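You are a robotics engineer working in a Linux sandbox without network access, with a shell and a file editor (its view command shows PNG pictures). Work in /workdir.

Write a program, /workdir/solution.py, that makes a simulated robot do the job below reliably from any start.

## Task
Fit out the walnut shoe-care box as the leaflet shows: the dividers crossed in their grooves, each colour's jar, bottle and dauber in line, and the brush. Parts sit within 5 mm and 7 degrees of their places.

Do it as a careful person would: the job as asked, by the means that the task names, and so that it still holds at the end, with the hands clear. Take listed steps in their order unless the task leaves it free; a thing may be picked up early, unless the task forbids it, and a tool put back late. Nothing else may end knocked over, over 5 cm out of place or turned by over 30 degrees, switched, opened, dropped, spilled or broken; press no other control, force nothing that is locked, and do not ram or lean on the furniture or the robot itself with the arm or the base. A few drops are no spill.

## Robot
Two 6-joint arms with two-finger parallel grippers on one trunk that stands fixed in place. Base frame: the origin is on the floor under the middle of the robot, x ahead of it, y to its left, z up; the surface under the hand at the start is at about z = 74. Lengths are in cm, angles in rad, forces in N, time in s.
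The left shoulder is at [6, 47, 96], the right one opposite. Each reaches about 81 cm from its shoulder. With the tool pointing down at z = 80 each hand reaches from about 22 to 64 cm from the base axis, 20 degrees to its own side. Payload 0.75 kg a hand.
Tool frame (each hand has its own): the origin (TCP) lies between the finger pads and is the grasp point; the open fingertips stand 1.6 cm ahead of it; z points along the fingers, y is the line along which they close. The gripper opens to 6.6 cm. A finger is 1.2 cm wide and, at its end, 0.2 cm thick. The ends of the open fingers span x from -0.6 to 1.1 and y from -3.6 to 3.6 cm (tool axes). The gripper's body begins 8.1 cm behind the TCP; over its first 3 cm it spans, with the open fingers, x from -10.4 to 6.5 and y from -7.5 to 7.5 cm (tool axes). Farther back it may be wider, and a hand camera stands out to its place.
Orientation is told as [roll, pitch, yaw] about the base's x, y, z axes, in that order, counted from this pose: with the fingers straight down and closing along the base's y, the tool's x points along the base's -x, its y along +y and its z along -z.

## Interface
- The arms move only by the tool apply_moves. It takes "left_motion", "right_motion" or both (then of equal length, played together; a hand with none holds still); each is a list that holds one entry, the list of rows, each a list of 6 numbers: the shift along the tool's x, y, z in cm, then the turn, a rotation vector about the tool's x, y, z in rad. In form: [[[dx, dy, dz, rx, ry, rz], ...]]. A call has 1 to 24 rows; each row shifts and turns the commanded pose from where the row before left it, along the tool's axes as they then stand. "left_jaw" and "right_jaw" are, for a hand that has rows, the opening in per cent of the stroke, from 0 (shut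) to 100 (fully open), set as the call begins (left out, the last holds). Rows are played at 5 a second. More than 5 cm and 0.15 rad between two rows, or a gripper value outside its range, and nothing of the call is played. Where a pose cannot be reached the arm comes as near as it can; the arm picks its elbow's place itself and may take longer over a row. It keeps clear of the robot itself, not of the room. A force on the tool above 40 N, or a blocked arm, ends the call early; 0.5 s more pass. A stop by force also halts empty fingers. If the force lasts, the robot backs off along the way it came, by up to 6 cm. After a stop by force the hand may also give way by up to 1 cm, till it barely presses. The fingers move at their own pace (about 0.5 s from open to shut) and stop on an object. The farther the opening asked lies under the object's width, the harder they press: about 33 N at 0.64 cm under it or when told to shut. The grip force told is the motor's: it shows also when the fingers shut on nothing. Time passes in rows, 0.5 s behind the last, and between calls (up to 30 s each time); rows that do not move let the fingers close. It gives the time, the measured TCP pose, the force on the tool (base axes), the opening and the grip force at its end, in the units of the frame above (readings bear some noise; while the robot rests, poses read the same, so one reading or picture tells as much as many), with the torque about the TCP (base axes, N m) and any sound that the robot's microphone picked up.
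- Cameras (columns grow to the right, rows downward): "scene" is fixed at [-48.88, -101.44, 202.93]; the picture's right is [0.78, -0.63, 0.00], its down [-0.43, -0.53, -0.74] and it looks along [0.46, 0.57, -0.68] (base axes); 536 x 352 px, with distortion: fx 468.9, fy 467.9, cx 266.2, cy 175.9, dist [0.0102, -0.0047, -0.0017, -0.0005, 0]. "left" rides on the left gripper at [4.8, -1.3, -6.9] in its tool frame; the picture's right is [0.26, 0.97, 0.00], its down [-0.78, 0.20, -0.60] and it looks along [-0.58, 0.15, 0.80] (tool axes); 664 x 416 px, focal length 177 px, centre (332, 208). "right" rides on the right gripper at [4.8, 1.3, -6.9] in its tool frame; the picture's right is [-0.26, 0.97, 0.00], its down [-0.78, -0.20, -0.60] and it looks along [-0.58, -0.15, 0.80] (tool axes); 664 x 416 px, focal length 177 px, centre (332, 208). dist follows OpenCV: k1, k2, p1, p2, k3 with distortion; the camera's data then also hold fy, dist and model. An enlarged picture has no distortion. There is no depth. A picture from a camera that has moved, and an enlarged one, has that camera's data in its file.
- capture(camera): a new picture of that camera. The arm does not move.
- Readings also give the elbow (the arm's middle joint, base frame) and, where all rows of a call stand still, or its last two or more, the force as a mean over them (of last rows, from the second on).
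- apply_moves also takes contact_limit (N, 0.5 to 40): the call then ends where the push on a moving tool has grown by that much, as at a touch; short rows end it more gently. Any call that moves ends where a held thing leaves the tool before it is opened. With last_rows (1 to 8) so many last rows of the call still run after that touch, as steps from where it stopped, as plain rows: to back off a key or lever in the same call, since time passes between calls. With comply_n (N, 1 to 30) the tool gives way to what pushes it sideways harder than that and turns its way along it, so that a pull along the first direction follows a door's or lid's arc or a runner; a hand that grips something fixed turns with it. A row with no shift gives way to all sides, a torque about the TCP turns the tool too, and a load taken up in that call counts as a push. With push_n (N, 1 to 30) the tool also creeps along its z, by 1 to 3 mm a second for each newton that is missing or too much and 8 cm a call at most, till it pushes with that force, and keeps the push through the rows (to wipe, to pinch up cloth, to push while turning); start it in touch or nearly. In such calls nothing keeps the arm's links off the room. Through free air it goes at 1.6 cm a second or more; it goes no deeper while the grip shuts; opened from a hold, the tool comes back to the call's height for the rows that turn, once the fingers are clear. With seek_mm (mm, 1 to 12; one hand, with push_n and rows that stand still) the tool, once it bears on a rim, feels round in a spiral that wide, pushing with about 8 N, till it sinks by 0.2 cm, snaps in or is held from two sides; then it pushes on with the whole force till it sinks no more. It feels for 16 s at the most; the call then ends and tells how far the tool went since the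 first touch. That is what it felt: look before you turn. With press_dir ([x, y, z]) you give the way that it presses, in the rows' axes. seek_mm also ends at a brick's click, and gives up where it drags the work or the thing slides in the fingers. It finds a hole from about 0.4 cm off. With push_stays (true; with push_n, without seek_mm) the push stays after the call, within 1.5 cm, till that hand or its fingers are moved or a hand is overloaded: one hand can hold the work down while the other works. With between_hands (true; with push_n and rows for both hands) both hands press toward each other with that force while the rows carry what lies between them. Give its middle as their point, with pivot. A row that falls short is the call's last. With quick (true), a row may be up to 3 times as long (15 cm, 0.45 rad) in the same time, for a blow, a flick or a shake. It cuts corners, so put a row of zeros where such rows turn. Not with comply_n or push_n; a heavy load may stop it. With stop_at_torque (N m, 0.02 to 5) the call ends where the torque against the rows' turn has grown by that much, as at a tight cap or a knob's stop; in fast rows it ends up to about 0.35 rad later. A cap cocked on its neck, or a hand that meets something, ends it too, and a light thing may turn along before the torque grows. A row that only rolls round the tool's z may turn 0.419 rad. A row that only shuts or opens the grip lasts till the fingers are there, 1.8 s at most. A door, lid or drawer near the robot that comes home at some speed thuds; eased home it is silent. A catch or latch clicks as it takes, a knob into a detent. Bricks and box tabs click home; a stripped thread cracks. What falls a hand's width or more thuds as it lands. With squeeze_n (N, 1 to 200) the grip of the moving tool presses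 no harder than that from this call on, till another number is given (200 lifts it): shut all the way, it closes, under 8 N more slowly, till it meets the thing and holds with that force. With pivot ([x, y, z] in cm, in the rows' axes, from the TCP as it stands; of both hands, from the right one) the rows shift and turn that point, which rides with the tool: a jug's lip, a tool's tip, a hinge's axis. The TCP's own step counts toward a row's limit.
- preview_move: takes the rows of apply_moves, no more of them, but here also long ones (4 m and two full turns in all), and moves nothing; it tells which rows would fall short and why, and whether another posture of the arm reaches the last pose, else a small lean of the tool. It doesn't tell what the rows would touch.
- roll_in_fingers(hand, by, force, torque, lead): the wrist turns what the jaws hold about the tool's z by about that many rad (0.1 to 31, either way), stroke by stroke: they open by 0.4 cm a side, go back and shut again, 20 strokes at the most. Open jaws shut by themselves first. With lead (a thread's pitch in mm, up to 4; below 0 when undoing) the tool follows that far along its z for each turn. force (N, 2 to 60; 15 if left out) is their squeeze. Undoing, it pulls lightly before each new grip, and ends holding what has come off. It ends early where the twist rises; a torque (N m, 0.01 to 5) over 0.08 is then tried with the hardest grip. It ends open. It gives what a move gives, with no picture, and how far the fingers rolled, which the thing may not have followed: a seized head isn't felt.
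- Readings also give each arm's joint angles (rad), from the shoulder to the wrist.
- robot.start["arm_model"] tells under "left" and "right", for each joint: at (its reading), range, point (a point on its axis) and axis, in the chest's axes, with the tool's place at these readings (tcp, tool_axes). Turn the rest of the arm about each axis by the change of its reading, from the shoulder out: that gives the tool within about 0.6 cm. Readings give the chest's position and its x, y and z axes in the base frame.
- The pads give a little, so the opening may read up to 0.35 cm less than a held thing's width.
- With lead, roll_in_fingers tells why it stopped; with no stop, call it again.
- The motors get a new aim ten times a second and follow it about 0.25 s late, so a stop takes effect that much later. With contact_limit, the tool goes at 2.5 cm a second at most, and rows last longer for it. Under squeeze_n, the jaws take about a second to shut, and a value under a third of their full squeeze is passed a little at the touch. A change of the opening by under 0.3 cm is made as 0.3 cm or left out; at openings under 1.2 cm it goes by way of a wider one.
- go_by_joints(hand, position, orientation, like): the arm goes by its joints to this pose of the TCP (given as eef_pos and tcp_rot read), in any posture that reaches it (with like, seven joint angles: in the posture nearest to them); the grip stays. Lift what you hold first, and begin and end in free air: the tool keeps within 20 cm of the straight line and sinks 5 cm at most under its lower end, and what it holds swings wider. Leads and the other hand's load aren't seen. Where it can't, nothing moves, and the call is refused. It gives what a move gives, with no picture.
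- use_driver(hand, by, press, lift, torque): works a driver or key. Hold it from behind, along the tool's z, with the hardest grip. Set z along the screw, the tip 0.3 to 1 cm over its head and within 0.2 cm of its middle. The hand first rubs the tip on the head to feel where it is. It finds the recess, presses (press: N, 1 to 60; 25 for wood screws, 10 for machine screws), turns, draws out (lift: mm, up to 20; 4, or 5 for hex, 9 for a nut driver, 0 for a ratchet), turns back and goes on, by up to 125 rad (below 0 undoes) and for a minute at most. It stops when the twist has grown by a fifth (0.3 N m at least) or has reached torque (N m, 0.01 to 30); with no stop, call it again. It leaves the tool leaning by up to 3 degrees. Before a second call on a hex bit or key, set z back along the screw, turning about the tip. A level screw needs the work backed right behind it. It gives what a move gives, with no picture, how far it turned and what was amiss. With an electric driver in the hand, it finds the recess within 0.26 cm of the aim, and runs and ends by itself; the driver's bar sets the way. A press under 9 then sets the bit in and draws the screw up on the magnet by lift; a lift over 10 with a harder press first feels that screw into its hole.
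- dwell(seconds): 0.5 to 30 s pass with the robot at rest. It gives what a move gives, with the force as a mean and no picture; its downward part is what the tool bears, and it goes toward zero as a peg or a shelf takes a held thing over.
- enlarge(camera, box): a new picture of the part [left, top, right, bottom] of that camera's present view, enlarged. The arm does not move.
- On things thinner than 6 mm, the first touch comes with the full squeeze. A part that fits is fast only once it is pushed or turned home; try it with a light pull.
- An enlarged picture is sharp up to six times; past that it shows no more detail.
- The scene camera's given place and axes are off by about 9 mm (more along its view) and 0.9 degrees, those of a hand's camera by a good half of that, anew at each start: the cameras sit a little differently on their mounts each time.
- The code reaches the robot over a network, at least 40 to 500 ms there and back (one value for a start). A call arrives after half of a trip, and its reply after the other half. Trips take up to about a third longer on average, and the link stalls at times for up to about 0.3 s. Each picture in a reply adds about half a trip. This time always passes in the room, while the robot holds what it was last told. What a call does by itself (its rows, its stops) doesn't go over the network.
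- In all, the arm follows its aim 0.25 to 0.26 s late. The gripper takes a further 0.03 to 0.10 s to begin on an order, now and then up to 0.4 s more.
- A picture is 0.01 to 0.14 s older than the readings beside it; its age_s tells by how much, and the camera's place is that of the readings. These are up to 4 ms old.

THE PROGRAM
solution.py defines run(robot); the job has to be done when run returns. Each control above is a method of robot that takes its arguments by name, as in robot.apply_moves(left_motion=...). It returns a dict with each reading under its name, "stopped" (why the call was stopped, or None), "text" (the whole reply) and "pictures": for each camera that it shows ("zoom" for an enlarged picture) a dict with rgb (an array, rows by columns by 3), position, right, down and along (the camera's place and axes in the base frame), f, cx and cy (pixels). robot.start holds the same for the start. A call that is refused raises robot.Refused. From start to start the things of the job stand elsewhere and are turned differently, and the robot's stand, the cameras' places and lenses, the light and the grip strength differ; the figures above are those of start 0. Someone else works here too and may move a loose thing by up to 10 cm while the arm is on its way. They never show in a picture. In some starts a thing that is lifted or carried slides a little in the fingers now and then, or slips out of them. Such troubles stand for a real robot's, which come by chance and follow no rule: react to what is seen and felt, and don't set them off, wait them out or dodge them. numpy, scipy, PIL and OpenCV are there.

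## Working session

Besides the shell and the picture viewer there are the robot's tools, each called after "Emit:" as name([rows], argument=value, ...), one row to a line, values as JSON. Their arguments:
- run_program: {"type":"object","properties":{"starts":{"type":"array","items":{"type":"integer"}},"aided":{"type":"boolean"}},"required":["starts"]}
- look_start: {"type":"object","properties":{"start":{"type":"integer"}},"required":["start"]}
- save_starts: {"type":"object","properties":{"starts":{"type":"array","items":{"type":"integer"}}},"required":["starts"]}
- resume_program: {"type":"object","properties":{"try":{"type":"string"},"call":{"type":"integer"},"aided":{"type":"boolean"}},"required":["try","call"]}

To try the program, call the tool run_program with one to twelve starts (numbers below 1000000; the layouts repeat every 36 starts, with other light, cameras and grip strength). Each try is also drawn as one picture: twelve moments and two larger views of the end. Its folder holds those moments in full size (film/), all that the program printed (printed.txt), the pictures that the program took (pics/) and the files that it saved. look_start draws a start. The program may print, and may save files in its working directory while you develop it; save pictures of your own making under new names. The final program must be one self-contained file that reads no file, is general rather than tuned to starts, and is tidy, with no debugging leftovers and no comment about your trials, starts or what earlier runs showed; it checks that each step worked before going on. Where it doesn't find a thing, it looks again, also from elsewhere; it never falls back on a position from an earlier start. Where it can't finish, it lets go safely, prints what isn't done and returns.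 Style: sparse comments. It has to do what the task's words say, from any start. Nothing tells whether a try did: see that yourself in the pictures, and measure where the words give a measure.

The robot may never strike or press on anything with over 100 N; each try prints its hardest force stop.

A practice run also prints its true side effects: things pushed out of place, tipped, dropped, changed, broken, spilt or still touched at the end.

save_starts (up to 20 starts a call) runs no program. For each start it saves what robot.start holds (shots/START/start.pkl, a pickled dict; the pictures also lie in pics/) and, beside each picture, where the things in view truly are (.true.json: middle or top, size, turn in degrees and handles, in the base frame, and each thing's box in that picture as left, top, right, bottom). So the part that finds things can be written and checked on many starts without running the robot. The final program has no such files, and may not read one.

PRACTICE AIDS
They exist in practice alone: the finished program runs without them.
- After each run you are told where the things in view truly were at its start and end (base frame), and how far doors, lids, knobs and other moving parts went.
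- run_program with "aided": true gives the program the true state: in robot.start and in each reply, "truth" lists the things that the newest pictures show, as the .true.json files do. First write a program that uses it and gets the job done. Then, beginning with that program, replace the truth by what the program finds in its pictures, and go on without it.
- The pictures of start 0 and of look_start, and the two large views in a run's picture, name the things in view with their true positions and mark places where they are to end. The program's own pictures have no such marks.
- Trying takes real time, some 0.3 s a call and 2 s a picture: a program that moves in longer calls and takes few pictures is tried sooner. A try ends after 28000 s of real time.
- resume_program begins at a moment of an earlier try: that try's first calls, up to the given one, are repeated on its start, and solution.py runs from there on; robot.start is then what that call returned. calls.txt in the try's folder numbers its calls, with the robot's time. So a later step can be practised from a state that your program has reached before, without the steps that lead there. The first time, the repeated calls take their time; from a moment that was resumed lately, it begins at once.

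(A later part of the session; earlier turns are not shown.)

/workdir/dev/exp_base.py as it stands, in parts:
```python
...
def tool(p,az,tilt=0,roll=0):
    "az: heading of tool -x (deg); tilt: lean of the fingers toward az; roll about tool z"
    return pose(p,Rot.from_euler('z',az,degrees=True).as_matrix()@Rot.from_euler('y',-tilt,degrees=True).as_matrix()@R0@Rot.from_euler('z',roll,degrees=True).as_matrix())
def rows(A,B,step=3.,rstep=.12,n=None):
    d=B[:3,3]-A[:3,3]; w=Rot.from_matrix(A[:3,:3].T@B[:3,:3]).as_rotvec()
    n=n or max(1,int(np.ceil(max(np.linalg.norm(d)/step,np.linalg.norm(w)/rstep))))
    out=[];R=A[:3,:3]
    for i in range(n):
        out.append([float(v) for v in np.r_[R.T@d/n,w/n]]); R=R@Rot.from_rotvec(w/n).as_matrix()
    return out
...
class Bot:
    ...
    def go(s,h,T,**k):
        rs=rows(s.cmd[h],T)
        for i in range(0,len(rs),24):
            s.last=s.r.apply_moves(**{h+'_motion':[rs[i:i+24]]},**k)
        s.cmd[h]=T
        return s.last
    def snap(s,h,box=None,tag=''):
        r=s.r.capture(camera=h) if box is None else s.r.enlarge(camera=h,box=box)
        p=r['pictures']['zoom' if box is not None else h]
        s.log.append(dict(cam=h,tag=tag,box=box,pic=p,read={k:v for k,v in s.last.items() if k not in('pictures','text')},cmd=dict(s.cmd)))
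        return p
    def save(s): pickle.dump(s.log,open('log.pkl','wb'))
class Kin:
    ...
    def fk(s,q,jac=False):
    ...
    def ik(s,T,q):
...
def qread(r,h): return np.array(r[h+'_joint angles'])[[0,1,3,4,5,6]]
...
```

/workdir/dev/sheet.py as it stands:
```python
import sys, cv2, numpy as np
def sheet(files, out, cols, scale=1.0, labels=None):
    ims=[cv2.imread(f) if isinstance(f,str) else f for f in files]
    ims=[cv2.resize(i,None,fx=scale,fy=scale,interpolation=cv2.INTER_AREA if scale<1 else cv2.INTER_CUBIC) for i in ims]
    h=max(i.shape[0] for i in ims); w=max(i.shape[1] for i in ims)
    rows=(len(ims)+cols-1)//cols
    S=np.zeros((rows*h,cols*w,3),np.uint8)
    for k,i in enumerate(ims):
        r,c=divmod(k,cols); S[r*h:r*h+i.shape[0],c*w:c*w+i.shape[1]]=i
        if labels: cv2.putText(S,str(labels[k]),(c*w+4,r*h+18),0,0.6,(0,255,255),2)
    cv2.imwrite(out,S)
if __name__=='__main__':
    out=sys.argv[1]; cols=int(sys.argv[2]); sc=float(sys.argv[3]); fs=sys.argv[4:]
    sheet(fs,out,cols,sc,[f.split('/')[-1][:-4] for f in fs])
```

View /workdir/view/a.png

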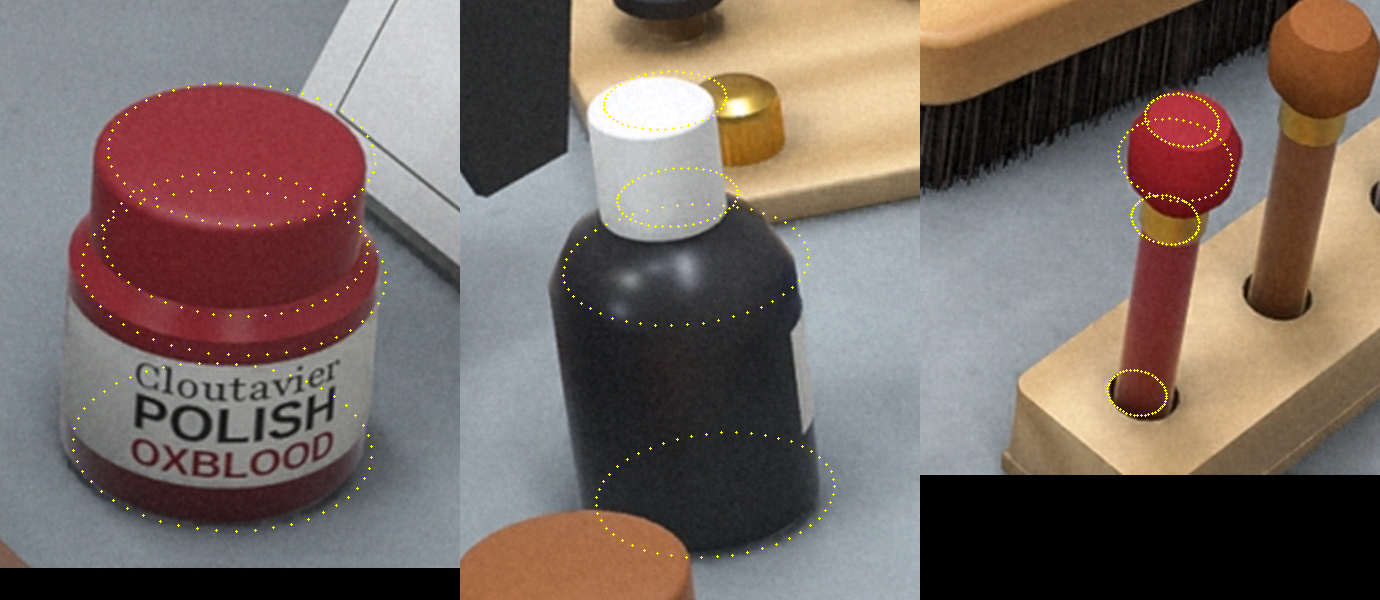

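View /workdir/view/b.png

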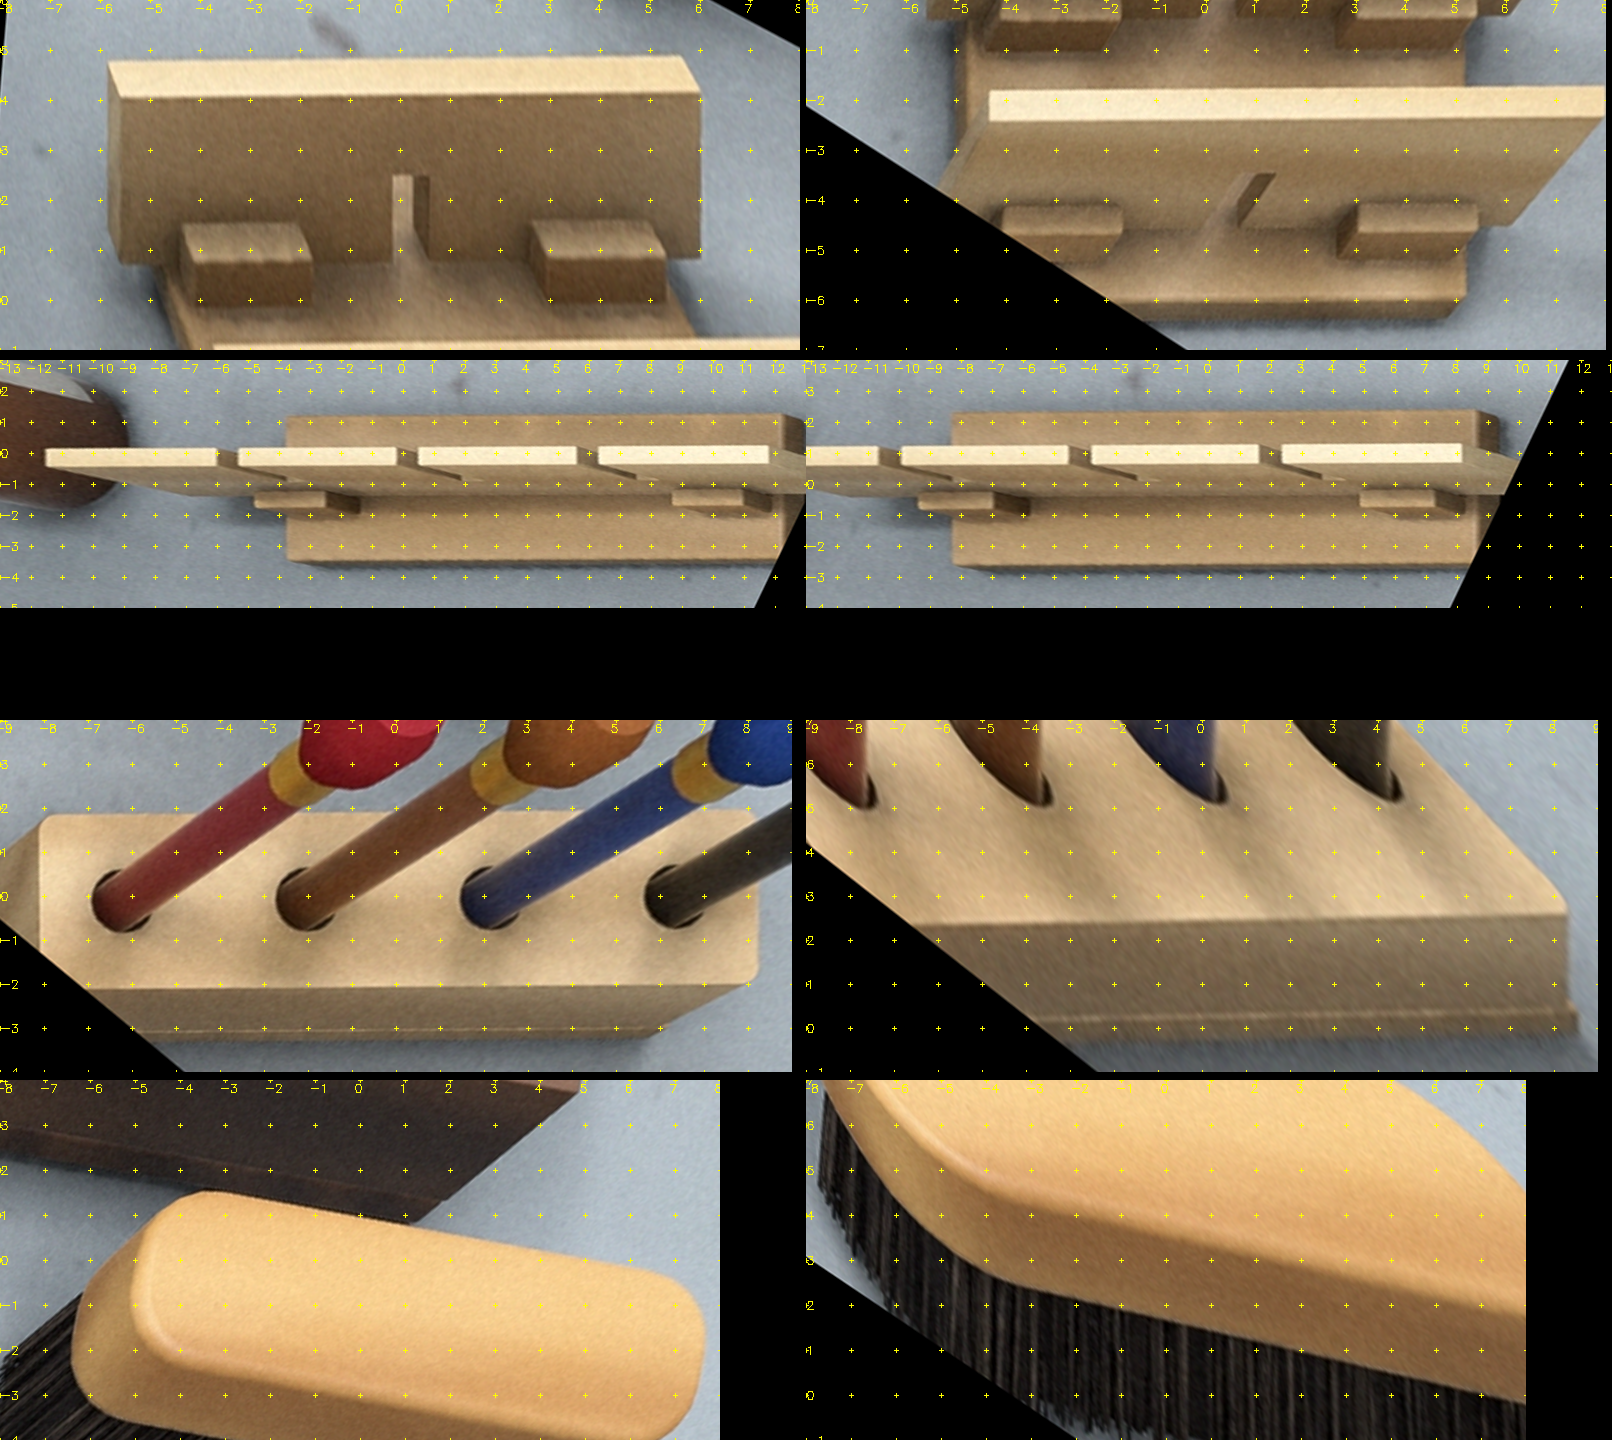

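```bash
cd /workdir; cat dev/exp_base.py - > solution.py <<'E'
def run(robot):
    b=Bot(robot); rng=np.random.default_rng(1)
    bc=np.array([t for t in robot.start['truth'] if 'box' in t['name']][0]['centre'])
    pickle.dump(robot.start,open('start.pkl','wb'))
    for h,s in (('left',1),('right',-1)):
        o='right' if h=='left' else 'left'
        K=Kin(robot.start['arm_model'][h])
        b.go(o,tool([26,-s*36,108],s*20,0))
        b.go(h,tool([38,s*20,104],-s*20,50))
        for jaw in (100,75,50,25,0):
            b.last=robot.apply_moves(**{h+'_motion':[[[0]*6]*3],h+'_jaw':jaw}); b.snap(h,tag='finger')
            if jaw in(100,50,0): b.snap(h,[230,120,450,258],tag='finger')
        b.last=robot.apply_moves(**{h+'_motion':[[[0]*6]*3],h+'_jaw':100})
        n=0
        while n<26:
            base=np.degrees(np.arctan2(bc[1]-s*47,bc[0]-6))
            T=tool([0,0,0],base+rng.uniform(-60,60),rng.uniform(-10,50),rng.choice([0,0,0,0,90,-90])+rng.uniform(-20,20))
            aim=bc+[rng.uniform(-4,4),rng.uniform(-8,8),0]
            T[:3,3]=aim-T[:3,2]*rng.uniform(10,26)-T[:3,0]*3
            low=min((T@[x,y,z,1])[2] for x,y,z in((0,3.6,1.6),(0,-3.6,1.6),(6.5,0,-6),(0,8,-8),(0,-8,-8),(-10.4,0,-8)))
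            if low<88 or T[0,3]<20: continue
            q,e=K.ik(T,qread(b.last,h))
            if e>.01 or q[2]<.45 or (q<K.rng[:,0]+.1).any() or (q>K.rng[:,1]-.1).any() or q[4]<.3: continue
            b.go(h,T); b.last=robot.dwell(seconds=.5); b.snap(h,tag='box'); n+=1
            if n%3==0:
                b.go(h,K.fk(q+rng.choice([-.04,.04],6)*[.5,.5,.5,1,1,1]));b.last=robot.dwell(seconds=.5); b.snap(h,tag='box')
    b.save()
E
```

```text
(no output)
```

Emit:
run_program(starts=[1,7,22], aided=true)

```text
start 1: the program ran to its end; ended at 279 s after 236 calls; force stops 0; side effects: none; picture: runs/009_start1/film.png
truly, at the start (base frame, cm): walnut shoe-care box middle [42.5, -3.6, 76.2], turned -82.0 degrees; long divider middle [26.3, -1.4, 76.5], turned -86.0 degrees; short divider middle [31.1, -25.8, 76.5], turned 11.0 degrees; short divider middle [31.9, -29.9, 76.5], turned 11.0 degrees; short divider middle [32.7, -34.0, 76.5], turned 11.0 degrees; black polish jar middle [42.1, 17.6, 76.6], turned -109.0 degrees; black tint bottle middle [31.1, 25.7, 78.2], turned 136.0 degrees; black dauber middle [56.8, -31.3, 79.8], turned -72.0 degrees; brown polish jar middle [26.9, 15.7, 76.6], turned 118.0 degrees; brown tint bottle middle [66.6, 21.1, 78.2], turned 167.0 degrees; brown dauber middle [48.8, -33.9, 79.8], turned -72.0 degrees; red polish jar middle [56.8, 5.2, 76.6], turned -18.0 degrees; red tint bottle middle [25.2, 33.7, 78.2], turned 83.0 degrees; red dauber middle [44.8, -35.2, 79.8], turned -72.0 degrees; blue polish jar middle [51.7, 25.7, 76.6], turned -166.0 degrees; blue tint bottle middle [40.8, 28.8, 78.2], turned 119.0 degrees
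truly, at the end (base frame, cm): walnut shoe-care box middle [42.5, -3.6, 76.2], turned -82.0 degrees; long divider middle [26.3, -1.4, 76.5], turned -86.0 degrees; short divider middle [31.1, -25.8, 76.5], turned 11.0 degrees; short divider middle [31.9, -29.9, 76.5], turned 11.0 degrees; short divider middle [32.7, -34.0, 76.5], turned 11.0 degrees; black polish jar middle [42.1, 17.6, 76.6], turned -109.0 degrees; black tint bottle middle [31.1, 25.7, 78.2], turned 136.0 degrees; black dauber middle [56.8, -31.3, 79.8], turned -72.0 degrees; brown polish jar middle [26.9, 15.7, 76.6], turned 118.0 degrees; brown tint bottle middle [66.6, 21.1, 78.2], turned 167.0 degrees; brown dauber middle [48.8, -33.9, 79.8], turned -72.0 degrees; red polish jar middle [56.8, 5.2, 76.6], turned -18.0 degrees; red tint bottle middle [25.2, 33.7, 78.2], turned 83.0 degrees; red dauber middle [44.8, -35.2, 79.8], turned -72.0 degrees; blue polish jar middle [51.7, 25.7, 76.6], turned -166.0 degrees; blue tint bottle middle [40.8, 28.8, 78.2], turned 119.0 degrees

start 7: the program ran to its end; ended at 274 s after 236 calls; force stops 0; side effects: none; picture: runs/009_start7/film.png
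truly, at the start (base frame, cm): walnut shoe-care box middle [49.5, -2.4, 76.2], turned -87.0 degrees; long divider middle [33.4, -6.3, 76.5], turned -102.0 degrees; short divider middle [38.9, -23.7, 76.5], turned -21.0 degrees; short divider middle [37.4, -27.7, 76.5], turned -21.0 degrees; short divider middle [35.9, -31.6, 76.5], turned -21.0 degrees; black polish jar middle [52.4, 20.3, 76.6], turned -84.0 degrees; black tint bottle middle [41.1, 30.1, 78.2], turned 111.0 degrees; black dauber middle [61.1, -35.0, 79.8], turned -88.0 degrees; brown polish jar middle [30.8, 13.5, 76.6], turned -79.0 degrees; brown tint bottle middle [51.5, 30.2, 78.2], turned 159.0 degrees; brown dauber middle [52.7, -35.3, 79.8], turned -88.0 degrees; red polish jar middle [62.9, -5.3, 76.6], turned 168.0 degrees; red tint bottle middle [62.6, 20.5, 78.2], turned 61.0 degrees; red dauber middle [48.5, -35.5, 79.8], turned -88.0 degrees; blue polish jar middle [44.8, 18.3, 76.6], turned -48.0 degrees; blue tint bottle middle [32.1, 25.1, 78.2], turned 96.0 degrees
truly, at the end (base frame, cm): walnut shoe-care box middle [49.5, -2.4, 76.2], turned -87.0 degrees; long divider middle [33.4, -6.3, 76.5], turned -102.0 degrees; short divider middle [38.9, -23.7, 76.5], turned -21.0 degrees; short divider middle [37.4, -27.7, 76.5], turned -21.0 degrees; short divider middle [35.9, -31.6, 76.5], turned -21.0 degrees; black polish jar middle [52.4, 20.3, 76.6], turned -84.0 degrees; black tint bottle middle [41.1, 30.1, 78.2], turned 111.0 degrees; black dauber middle [61.1, -35.0, 79.8], turned -88.0 degrees; brown polish jar middle [30.8, 13.5, 76.6], turned -79.0 degrees; brown tint bottle middle [51.5, 30.2, 78.2], turned 159.0 degrees; brown dauber middle [52.7, -35.3, 79.8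], turned -88.0 degrees; red polish jar middle [62.9, -5.3, 76.6], turned 168.0 degrees; red tint bottle middle [62.6, 20.5, 78.2], turned 61.0 degrees; red dauber middle [48.5, -35.5, 79.8], turned -88.0 degrees; blue polish jar middle [44.8, 18.3, 76.6], turned -48.0 degrees; blue tint bottle middle [32.1, 25.1, 78.2], turned 96.0 degrees

start 22: the program ran to its end; ended at 256 s after 236 calls; force stops 0; side effects: none; picture: runs/009_start22/film.png
truly, at the start (base frame, cm): walnut shoe-care box middle [49.2, -14.2, 76.2], turned -91.0 degrees; long divider middle [32.5, -12.7, 76.5], turned -74.0 degrees; short divider middle [35.4, -35.0, 76.5], turned -6.0 degrees; short divider middle [35.0, -39.2, 76.5], turned -6.0 degrees; short divider middle [34.6, -43.4, 76.5], turned -6.0 degrees; black polish jar middle [61.8, 24.2, 76.6], turned 52.0 degrees; black tint bottle middle [63.5, 2.3, 78.2], turned -48.0 degrees; black dauber middle [64.5, -45.7, 79.8], turned -103.0 degrees; brown polish jar middle [33.2, 17.3, 76.6], turned 125.0 degrees; brown tint bottle middle [63.1, -17.4, 78.2], turned 44.0 degrees; brown dauber middle [56.3, -43.8, 79.8], turned -103.0 degrees; red polish jar middle [47.3, 16.6, 76.6], turned -22.0 degrees; red tint bottle middle [31.4, 29.1, 78.2], turned 67.0 degrees; red dauber middle [52.2, -42.9, 79.8], turned -103.0 degrees; blue polish jar middle [32.6, 9.0, 76.6], turned -151.0 degrees; blue tint bottle middle [47.2, 8.5, 78.2], turned -54.0 degrees
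truly, at the end (base frame, cm): walnut shoe-care box middle [49.2, -14.2, 76.2], turned -91.0 degrees; long divider middle [32.5, -12.7, 76.5], turned -74.0 degrees; short divider middle [35.4, -35.0, 76.5], turned -6.0 degrees; short divider middle [35.0, -39.2, 76.5], turned -6.0 degrees; short divider middle [34.6, -43.4, 76.5], turned -6.0 degrees; black polish jar middle [61.8, 24.2, 76.6], turned 52.0 degrees; black tint bottle middle [63.5, 2.3, 78.2], turned -48.0 degrees; black dauber middle [64.5, -45.7, 79.8], turned -103.0 degrees; brown polish jar middle [33.2, 17.3, 76.6], turned 125.0 degrees; brown tint bottle middle [63.1, -17.4, 78.2], turned 44.0 degrees; brown dauber middle [56.3, -43.8, 79.8], turned -103.0 degrees; red polish jar middle [47.3, 16.6, 76.6], turned -22.0 degrees; red tint bottle middle [31.4, 29.1, 78.2], turned 67.0 degrees; red dauber middle [52.2, -42.9, 79.8], turned -103.0 degrees; blue polish jar middle [32.6, 9.0, 76.6], turned -151.0 degrees; blue tint bottle middle [47.2, 8.5, 78.2], turned -54.0 degrees
```

```bash
cd /workdir; d=runs/009_start1; python3 dev/sheet.py view/a.png 3 1 $(ls $d/pics/*.png | tail -n +4 | head -8)
```

```text
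(no output)
```

View /workdir/view/a.png

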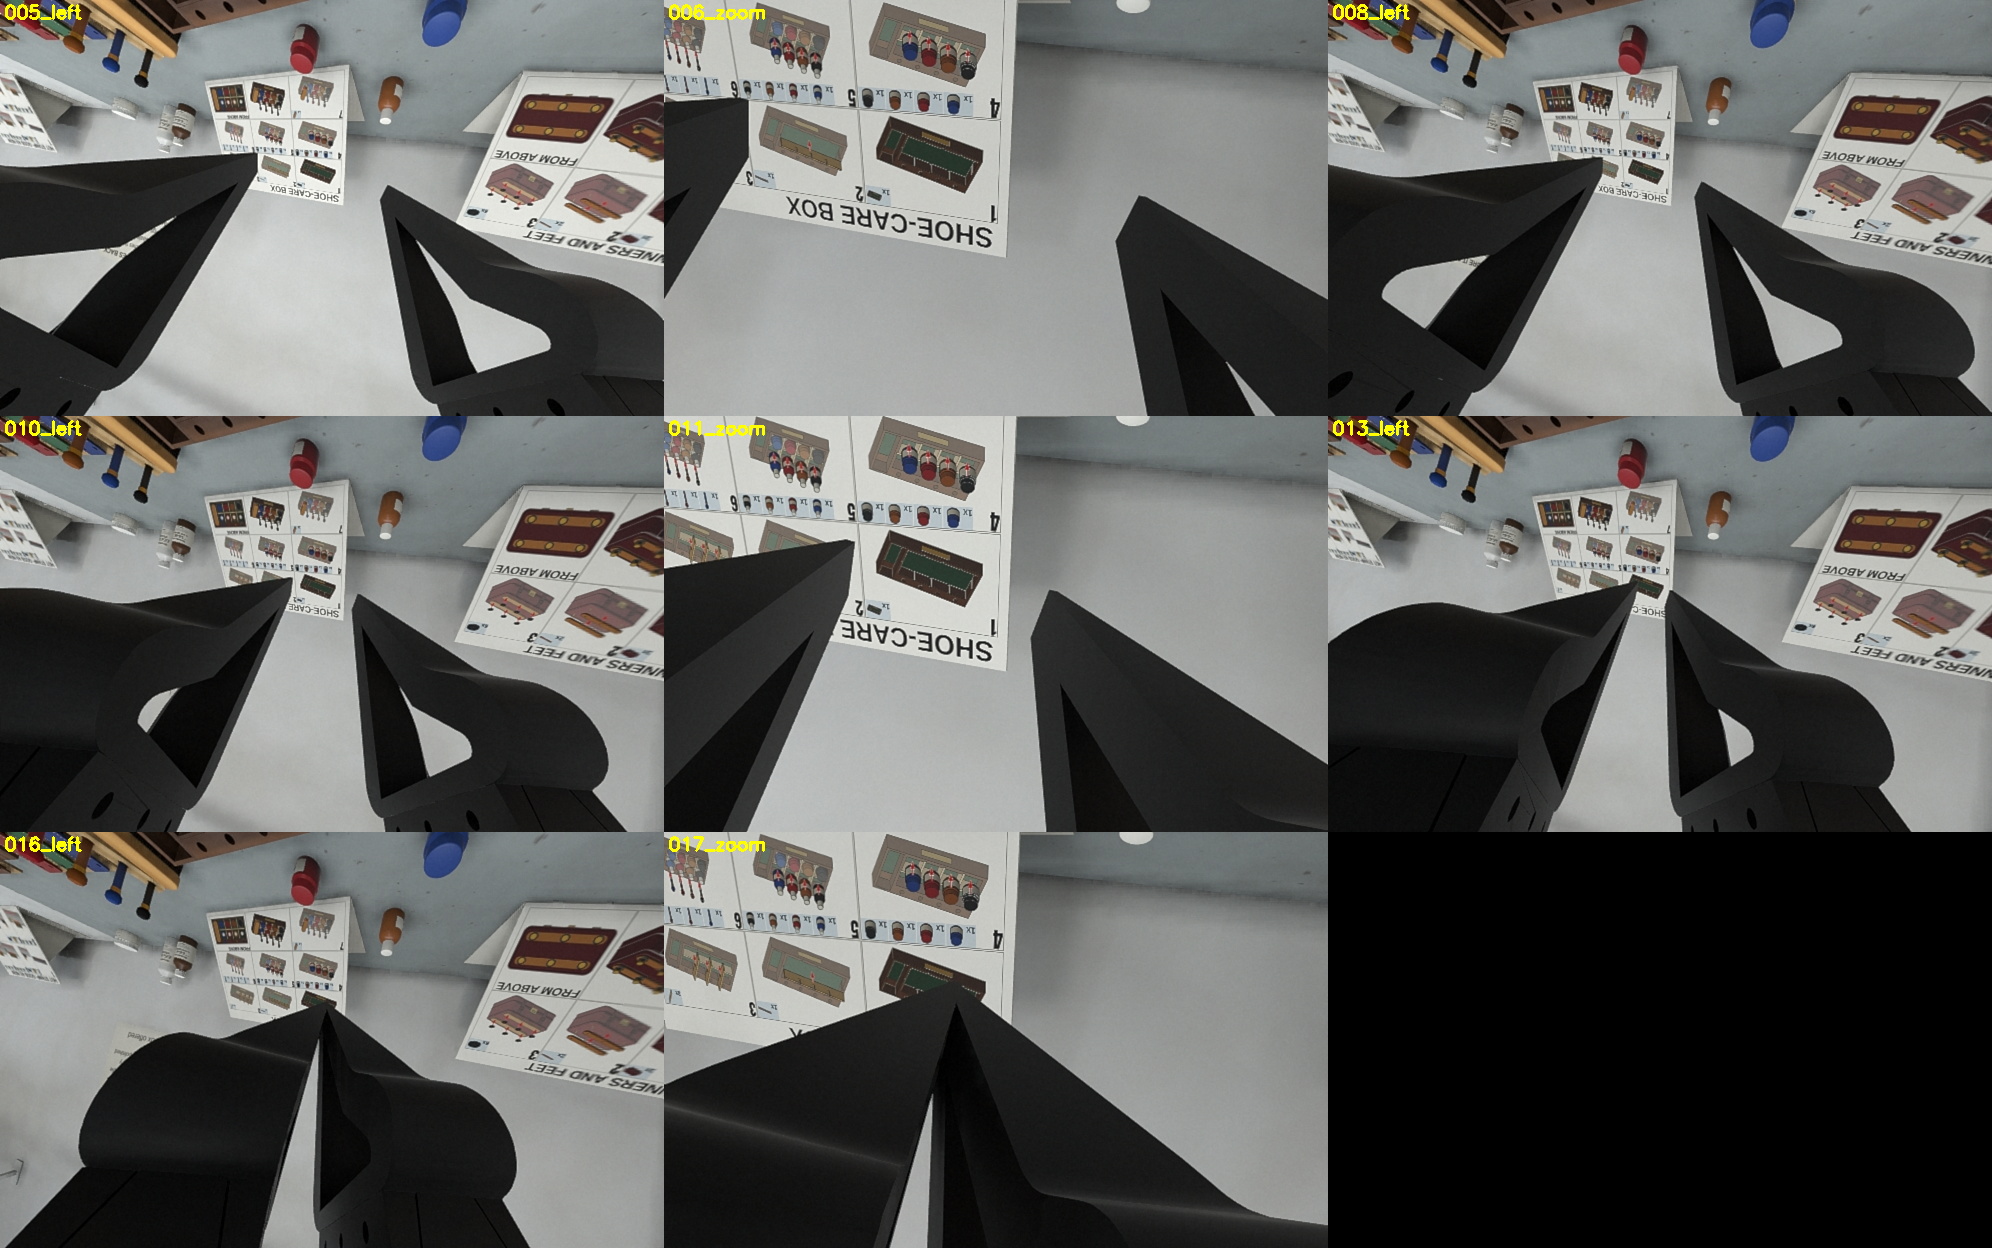

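```bash
cd /workdir; python3 -c "
import sys; sys.path.insert(0,'dev')
from sheet import *
sheet([cv2.imread(f'shots/{i}/pics/000_{\"left\" if i%2 else \"right\"}.png')[:250] for i in range(36)],'view/b.png',4,0.62,list(range(36)))
"
```

```text
(no output)
```

View /workdir/view/b.png

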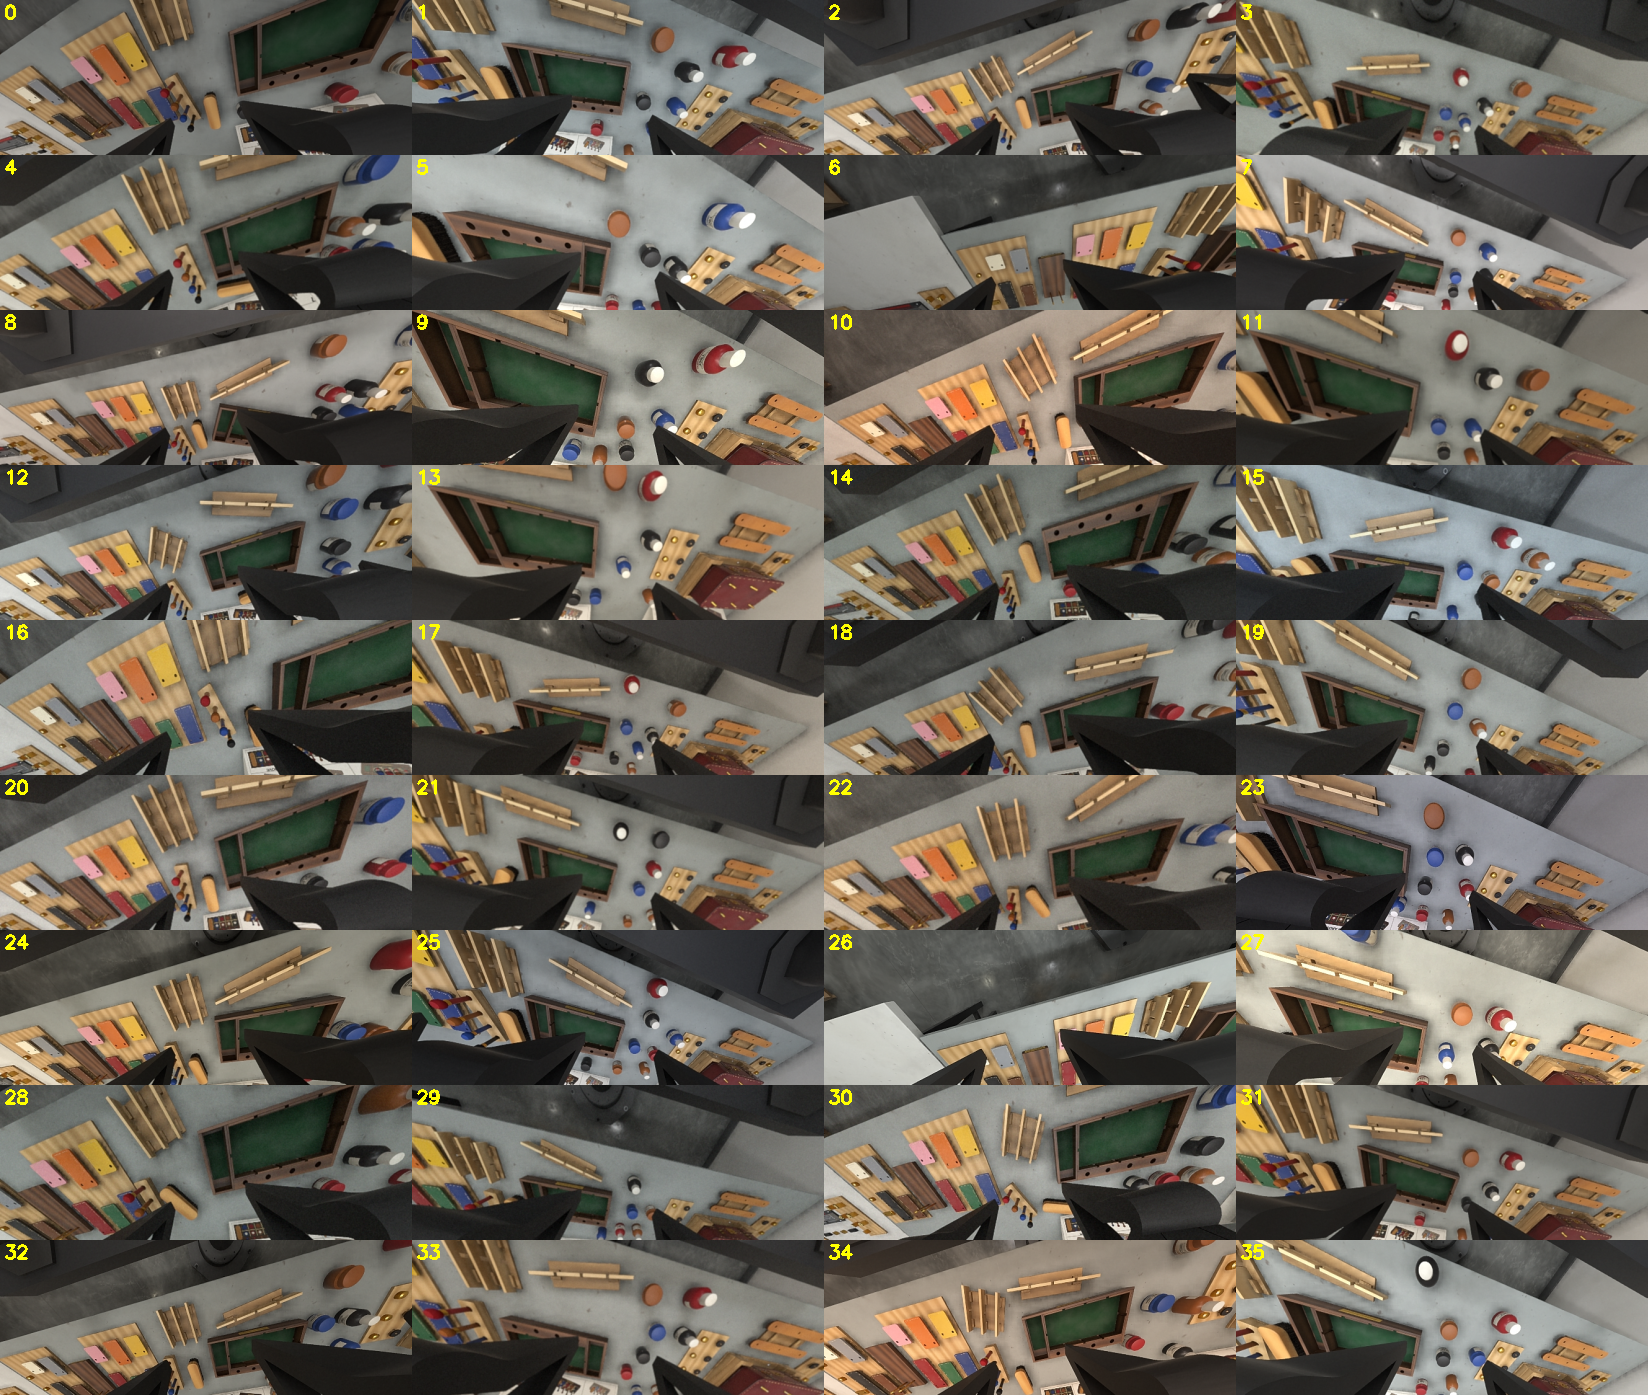

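```bash
mkdir -p /workdir/src; cd /workdir/src; cat > a_geometry.py <<'E'
"""Fits out the shoe-care box: dividers, jars, bottles, daubers, brush. Lengths in cm."""
import itertools
import math

import cv2
import numpy as np
from scipy.spatial.transform import Rotation

TABLE = 74.0
UP = np.array([0.0, 0.0, 1.0])
DOWN_TOOL = np.diag([-1.0, 1.0, -1.0])
HANDS = ("left", "right")
RNG = np.random.default_rng(0)


# ---------------------------------------------------------------- geometry

def unit(v):
    v = np.asarray(v, float)
    return v / np.maximum(np.linalg.norm(v, axis=-1, keepdims=True), 1e-12)


def turn(w):
    return Rotation.from_rotvec(w).as_matrix()


def turn_of(R):
    return Rotation.from_matrix(R).as_rotvec()


def pose(p=(0, 0, 0), R=None):
    T = np.eye(4)
    T[:3, 3] = p
    if R is not None:
        T[:3, :3] = R
    return T


def planar(x, y, z, yaw):
    return pose((x, y, z), turn([0, 0, yaw]))


def inv(T):
    out = np.zeros_like(T)
    Rt = np.swapaxes(T[..., :3, :3], -1, -2)
    out[..., :3, :3] = Rt
    out[..., :3, 3] = -(Rt @ T[..., :3, 3:])[..., 0]
    out[..., 3, 3] = 1
    return out


def carry(T, X):
    return np.asarray(X, float) @ np.swapaxes(T[..., :3, :3], -1, -2) + (T[..., None, :3, 3] if T.ndim > 2 else T[:3, 3])


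def shifted(T, d):
    out = T.copy()
    out[..., :3, 3] += d
    return out


def about(point, w, shift=(0, 0, 0)):
    R = turn(w)
    return pose(np.asarray(point) - R @ point + shift, R)


def gap(A, B):
    """Shift and turn, in base axes, that lead from pose A to pose B."""
    return np.r_[B[:3, 3] - A[:3, 3], turn_of(B[:3, :3] @ A[:3, :3].T)]


def between(A, B, t):
    d = gap(A, B) * t
    return pose(A[:3, 3] + d[:3], turn(d[3:]) @ A[:3, :3])


def heading(v):
    return math.atan2(v[1], v[0])


def tool_pose(p, azimuth, lean=0.0, roll=0.0):
    return pose(p, turn([0, 0, azimuth]) @ turn([0, -lean, 0]) @ DOWN_TOOL @ turn([0, 0, roll]))


class Freedom:
    """Small motions that a pose is unsure by: one standard deviation per column, about a centre."""

    def __init__(self, centre, shifts=(), turns=()):
        self.centre = np.asarray(centre, float)
        cols = [np.r_[s, 0, 0, 0] for s in shifts] + [np.r_[0, 0, 0, w] for w in turns]
        self.basis = np.array(cols, float).T

    def motion(self, a):
        d = self.basis @ a
        return about(self.centre, d[3:], d[:3])

    def flow(self, X):
        spin = np.cross(self.basis[3:].T[None], (X - self.centre)[:, None])
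        return spin + self.basis[:3].T[None]


def loose(centre, shift, tilt):
    return Freedom(centre, np.eye(3) * shift, np.eye(3) * tilt)
E
cat > b_shapes.py <<'E'


# ---------------------------------------------------------------- shapes

MATERIALS = ("walnut", "felt", "pine", "beech", "red", "brown", "blue", "black", "white", "finger")


class Shape:
    """Sampled edges for the fitting, and blocks and cylinders for hiding and for clearance."""

    def __init__(self):
        self.rows, self.cones = [], []
        self.blocks, self.cylinders = [], []
        self.table = None

    def edge(self, P, Q, na, nb, material, step=0.35, concave=False):
        P, Q, na, nb = np.array(P, float), np.array(Q, float), unit(na), unit(nb)
        n = max(1, round(np.linalg.norm(Q - P) / step))
        sign = 1 if concave else -1
        sa, sb = sign * unit(nb - na * (na @ nb)), sign * unit(na - nb * (na @ nb))
        for t in (np.arange(n) + 0.5) / n:
            self.rows.append(np.r_[P + t * (Q - P), na, nb, sa, sb, MATERIALS.index(material)])

    def rim(self, outline, level, normal, material, axes=np.eye(3), step=0.35):
        """Edges between a flat face and its walls; the solid lies left of the outline."""
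        for P, Q in zip(outline, outline[1:] + outline[:1]):
            out = np.array([Q[1] - P[1], P[0] - Q[0], 0])
            self.edge(axes @ (*P, level), axes @ (*Q, level), axes @ (0, 0, normal), axes @ out, material, step)

    def corners(self, outline, lo, hi, material, axes=np.eye(3), step=0.35):
        for O, P, Q in zip(outline[-1:] + outline[:-1], outline, outline[1:] + outline[:1]):
            na, nb = np.array([P[1] - O[1], O[0] - P[0], 0]), np.array([Q[1] - P[1], P[0] - Q[0], 0])
            if np.cross(na, nb)[2] > 0:
                self.edge(axes @ (*P, lo), axes @ (*P, hi), axes @ na, axes @ nb, material, step)

    def lathe(self, profile, materials):
        """A turned body from (radius, height) points, listed from the foot to the top."""
        flat = [unit([z1 - z0, r0 - r1]) for (r0, z0), (r1, z1) in zip(profile, profile[1:])]
        for i, material in enumerate(materials):
            (r0, z0), (r1, z1) = profile[i:i + 2]
            if material is None:
                continue
            if abs(z1 - z0) > 0.25:
                self.cones.append((r0, z0, r1, z1, MATERIALS.index(material)))
            if i and flat[i - 1][0] * flat[i][1] - flat[i - 1][1] * flat[i][0] > 0.1:
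                for a in np.linspace(0, 2 * np.pi, int(12 + 14 * r0), endpoint=False):
                    e = np.array([math.cos(a), math.sin(a), 0])
                    na, nb = (e * n[0] + UP * n[1] for n in flat[i - 1:i + 1])
                    self.edge(e * r0 + UP * z0, e * r0 + UP * z0, na, nb, material)

    def edges(self, eye, up):
        """Points, tangents, inward directions and materials of the edges that show from the eye."""
        if self.table is None:
            self.table = np.array(self.rows)
        X, na, nb, sa, sb = (self.table[:, i:i + 3] for i in range(0, 15, 3))
        sight = unit(eye - X)
        fa, fb = (na * sight).sum(1) > 0.02, (nb * sight).sum(1) > 0.02
        lit = (na - nb) @ up
        use_a = fa & (~fb | (lit > 0.55))
        use_b = fb & (~fa | (lit < -0.55))
        keep = use_a | use_b
        inward = np.where(use_a[:, None], sa, sb)
        parts = [np.c_[X, unit(np.cross(na, nb)), inward, self.table[:, 15]][keep]]
        reach, facing = max(math.hypot(eye[0], eye[1]), 1e-6), heading(eye)
        for r0, z0, r1, z1, material in self.cones:
            slope = (r1 - r0) / (z1 - z0)
            cos = (r0 + slope * (eye[2] - z0)) / reach
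            if abs(cos) >= 1:
                continue
            n = max(2, round((z1 - z0) / 0.25))
            z = z0 + (z1 - z0) * (np.arange(n) + 0.5) / n
            for a in (facing + math.acos(cos), facing - math.acos(cos)):
                e = np.array([math.cos(a), math.sin(a), 0])
                rest = np.tile(np.r_[unit(e * slope + UP), -e, material], (n, 1))
                parts.append(np.c_[np.outer(r0 + slope * (z - z0), e) + np.outer(z, UP), rest])
        E = np.concatenate(parts)
        return E[~self.hides(E[:, :3], eye, -0.03)]

    def hides(self, X, eye, grow=0.0):
        d = eye - X
        d = np.where(np.abs(d) < 1e-9, 1e-9, d)
        hidden = np.zeros(len(X), bool)
        for lo, hi in self.blocks:
            t0, t1 = (np.subtract(lo, grow) - X) / d, (np.add(hi, grow) - X) / d
            near, far = np.minimum(t0, t1).max(1), np.maximum(t0, t1).min(1)
            hidden |= (near < far) & (far > 0) & (near < 1)
        for r, z0, z1 in self.cylinders:
            a, b = (d[:, :2] ** 2).sum(1), (d[:, :2] * X[:, :2]).sum(1)
            root = np.sqrt(np.maximum(b * b - a * ((X[:, :2] ** 2).sum(1) - (r + grow) ** 2), 0))
            t0, t1 = (z0 - grow - X[:, 2]) / d[:, 2], (z1 + grow - X[:, 2]) / d[:, 2]
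            near = np.maximum((-b - root) / a, np.minimum(t0, t1))
            far = np.minimum((-b + root) / a, np.maximum(t0, t1))
            hidden |= (near < far) & (far > 0) & (near < 1)
        return hidden

    def distance(self, X):
        best = np.full(X.shape[:-1], 99.0)
        for lo, hi in self.blocks:
            d = np.maximum(np.subtract(lo, X), X - hi)
            best = np.minimum(best, np.linalg.norm(np.maximum(d, 0), axis=-1) + np.minimum(d.max(-1), 0))
        if self.cylinders:
            radius = np.hypot(X[..., 0], X[..., 1])
            for r, z0, z1 in self.cylinders:
                a, b = radius - r, np.maximum(z0 - X[..., 2], X[..., 2] - z1)
                best = np.minimum(best, np.hypot(np.maximum(a, 0), np.maximum(b, 0)) + np.minimum(np.maximum(a, b), 0))
        return best


def rectangle(x0, x1, y0, y1):
    return [(x0, y0), (x1, y0), (x1, y1), (x0, y1)]


# The box's frame: x towards the rail with the holes, y away from the brush bay, z from the table.
RIM, FLOOR = 4.4, 1.0
COLOURS = ("black", "brown", "red", "blue")
COLUMNS = (11.45, 5.65, -0.15, -5.95)
GROOVES = (8.55, 2.75, -3.05)
CROSS = (-1.1, 2.75)
JAR_ROW, BOTTLE_ROW, HOLE_ROW, BAY = -4.0, 1.8, 6.2, -11.85


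def box_shape():
    s = Shape()
    outer, bay = rectangle(-7.6, 7.6, -15.05, 15.05), rectangle(-7.0, 7.0, -14.25, -9.45)
    g, x = 0.36, CROSS[0]
    well = [(-6.6, -8.55), (x - g, -8.55), (x - g, -8.95), (x + g, -8.95), (x + g, -8.55), (4.4, -8.55)]
    for y in GROOVES[::-1]:
        well += [(4.4, y - g), (4.8, y - g), (4.8, y + g), (4.4, y + g)]
    well += [(4.4, 14.05), (x + g, 14.05), (x + g, 14.45), (x - g, 14.45), (x - g, 14.05), (-6.6, 14.05)]
    for y in GROOVES:
        well += [(-6.6, y + g), (-7.0, y + g), (-7.0, y - g), (-6.6, y - g)]
    holes = [[(HOLE_ROW + 0.66 * math.cos(a), y - 0.66 * math.sin(a)) for a in np.arange(16) * np.pi / 8] for y in COLUMNS]
    for outline in [outer, well[::-1], bay[::-1]] + holes:
        s.rim(outline, RIM, 1, "walnut", step=0.3)
    s.corners(outer, 1.0, RIM, "walnut")
    for outline in (rectangle(-6.6, 4.4, -8.55, 14.05), rectangle(-7.0, 4.4, -14.25, -9.45)):
        for P, Q in zip(outline, outline[1:] + outline[:1]):
            s.edge((*P, 1.06), (*Q, 1.06), UP, (P[1] - Q[1], Q[0] - P[0], 0), "felt", 0.4, concave=True)
    s.blocks = [((-7.6, -15.05, 0), (7.6, 15.05, FLOOR)), ((-7.6, -15.05, 0), (7.6, -14.25, RIM)),
                ((-7.6, -15.05, 0), (-7.0, 15.05, RIM)), ((7.0, -15.05, 0), (7.6, 15.05, RIM)),
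                ((-7.0, 14.45, 0), (7.0, 15.05, RIM)), ((-7.0, -9.45, 0), (7.0, -8.95, RIM)),
                ((4.8, -9.0, 0), (7.0, 14.5, RIM))]
    for y in COLUMNS:
        s.blocks += [((-7.0, y - 2.54, 0), (-6.6, y + 2.54, RIM)), ((4.4, y - 2.54, 0), (4.8, y + 2.54, RIM))]
    for x in (JAR_ROW, BOTTLE_ROW):
        s.blocks += [((x - 2.54, 14.05, 0), (x + 2.54, 14.45, RIM)), ((x - 2.54, -8.95, 0), (x + 2.54, -8.55, RIM))]
    return s


def divider_shape(long):
    s = Shape()
    half = 11.65 if long else 5.85
    outline = [(-half, 0)]
    if not long:
        outline += [(-0.36, 0), (-0.36, 1.75), (0.36, 1.75), (0.36, 0)]
    outline += [(half, 0), (half, 3.4)]
    if long:
        for x in (5.8, 0, -5.8):
            outline += [(x + 0.36, 3.4), (x + 0.36, 1.65), (x - 0.36, 1.65), (x - 0.36, 3.4)]
    outline += [(-half, 3.4)]
    axes = np.array([[1.0, 0, 0], [0, 0, -1], [0, 1, 0]])
    s.rim(outline, 0.3, 1, "pine", axes, 0.25)
    s.rim(outline, -0.3, -1, "pine", axes, 0.25)
    s.corners(outline, -0.3, 0.3, "pine", axes, 0.1)
    if long:
        s.blocks = [((-half, -0.3, 0), (half, 0.3, 1.65))]
        s.blocks += [((a, -0.3, 0), (b, 0.3, 3.4)) for a, b in ((-half, -6.16), (-5.44, -0.36), (0.36, 5.44), (6.16, half))]
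    else:
        s.blocks = [((-half, -0.3, 1.75), (half, 0.3, 3.4)), ((-half, -0.3, 0), (-0.36, 0.3, 3.4)), ((0.36, -0.3, 0), (half, 0.3, 3.4))]
    return s


def jar_shape(colour):
    s = Shape()
    s.lathe([(0, 0), (2.1, 0), (2.3, 0.25), (2.3, 3.35), (2.05, 3.7), (2.05, 5.3), (0, 5.3)], [colour] * 6)
    s.cylinders = [(2.28, 0.2, 3.35), (2.04, 0, 5.3)]
    return s


def bottle_shape(colour):
    s = Shape()
    s.lathe([(0, 0), (2.05, 0), (2.25, 0.25), (2.25, 5.0), (1.75, 5.85), (1.15, 6.35), (1.15, 8.4), (0, 8.4)],
            [colour] * 5 + ["white"] * 2)
    s.cylinders = [(2.23, 0.2, 5.0), (1.73, 0, 5.85), (1.14, 0, 8.4)]
    return s


def dauber_shape(colour):
    s = Shape()
    s.lathe([(0, 0), (0.55, 0), (0.55, 7.3), (0.62, 8.1), (1.08, 8.9), (1.08, 9.7), (0.7, 10.4), (0, 10.4)],
            [colour, colour, None, colour, colour, colour, colour])
    s.cylinders = [(0.54, 0, 10.4), (1.06, 8.9, 9.7), (0.69, 8.3, 10.4)]
    return s


def brush_shape():
    s = Shape()
    outline = [(cx + 1.3 * math.cos(a), cy + 1.3 * math.sin(a))
               for k, (cx, cy) in enumerate(((5.0, 0.5), (-5.0, 0.5), (-5.0, -0.5), (5.0, -0.5)))
               for a in (k + np.arange(4) / 3) * np.pi / 2]
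    s.rim(outline, 4.9, 1, "beech")
    s.rim(outline, 3.1, -1, "beech")
    s.corners(outline, 3.1, 4.9, "beech")
    s.blocks = [((-5.0, -1.8, 3.1), (5.0, 1.8, 4.9)), ((-6.3, -0.5, 3.1), (6.3, 0.5, 4.9)), ((-5.8, -1.4, 0), (5.8, 1.4, 4.9))]
    return s
E
cd ../dev; cat > t1.py <<'E'
from meas import *
# exposure and white balance between pictures, and pixel convention
for st in (1,7,22):
    L=pickle.load(open(f'../runs/009_start{st}/log.pkl','rb'))
    a,b=L[0]['pic'],L[1]['pic']
    s=a['f']/b['f']
    for off in (0,.5):
        M=np.array([[s,0,a['cx']-off-s*(b['cx']-off)],[0,s,a['cy']-off-s*(b['cy']-off)]])
        w=cv2.warpAffine(a['rgb'].astype(np.float32),M,(664,416),flags=cv2.WARP_INVERSE_MAP|cv2.INTER_CUBIC)
        z=cv2.GaussianBlur(b['rgb'].astype(np.float32),(0,0),2.5)
        print(st,off,cv2.phaseCorrelate(w.mean(2),z.mean(2),cv2.createHanningWindow((664,416),cv2.CV_32F))[0],z.mean((0,1))/w.mean((0,1)))
    out=[]
    for l in L[8:40:2]:
        im=l['pic']['rgb'][:150].reshape(-1,3).astype(float); m=(im.max(1)<1.25*im.min(1))&(im.min(1)>75)
        out.append(np.median(im[m],0).astype(int))
    print(np.array(out).T)
E
python3 t1.py
```

```text
1 0 (1.5251519758382415, 1.0229306739644812) [0.834 0.834 0.833]
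1 0.5 (0.5227312657197558, 0.02353342281770665) [0.834 0.834 0.833]
[[132 118 129 122 126 117 127 126 121 118 127 120 108 120 129 116]
 [140 124 136 128 133 124 132 134 129 125 135 128 115 127 137 123]
 [140 124 136 128 134 124 131 135 129 125 136 128 115 128 138 124]]
7 0 (1.5014483972224184, 1.0105439612486862) [0.905 0.898 0.897]
7 0.5 (0.49756255141903694, 0.007049420406559648) [0.905 0.898 0.898]
[[160 165 157 167 139 167 147 157 156 155 160 156 176 176 161 181]
 [158 165 156 166 138 166 145 156 154 154 159 155 175 176 161 179]
 [155 162 153 162 136 162 142 152 149 151 155 151 171 173 157 176]]
22 0 (1.5549462486121683, 0.990316240682148) [0.875 0.872 0.872]
22 0.5 (0.5530689076061321, -0.01530530805260355) [0.876 0.873 0.872]
[[115 104 118 109 109 111 107 103 100 106 104 134 107 105 111 110]
 [112 101 115 106 106 107 104 101  98 104 101 126 105 101 108 108]
 [109  97 111 102 103 103 101  97  94 100  98 121 102  97 105 105]]
```

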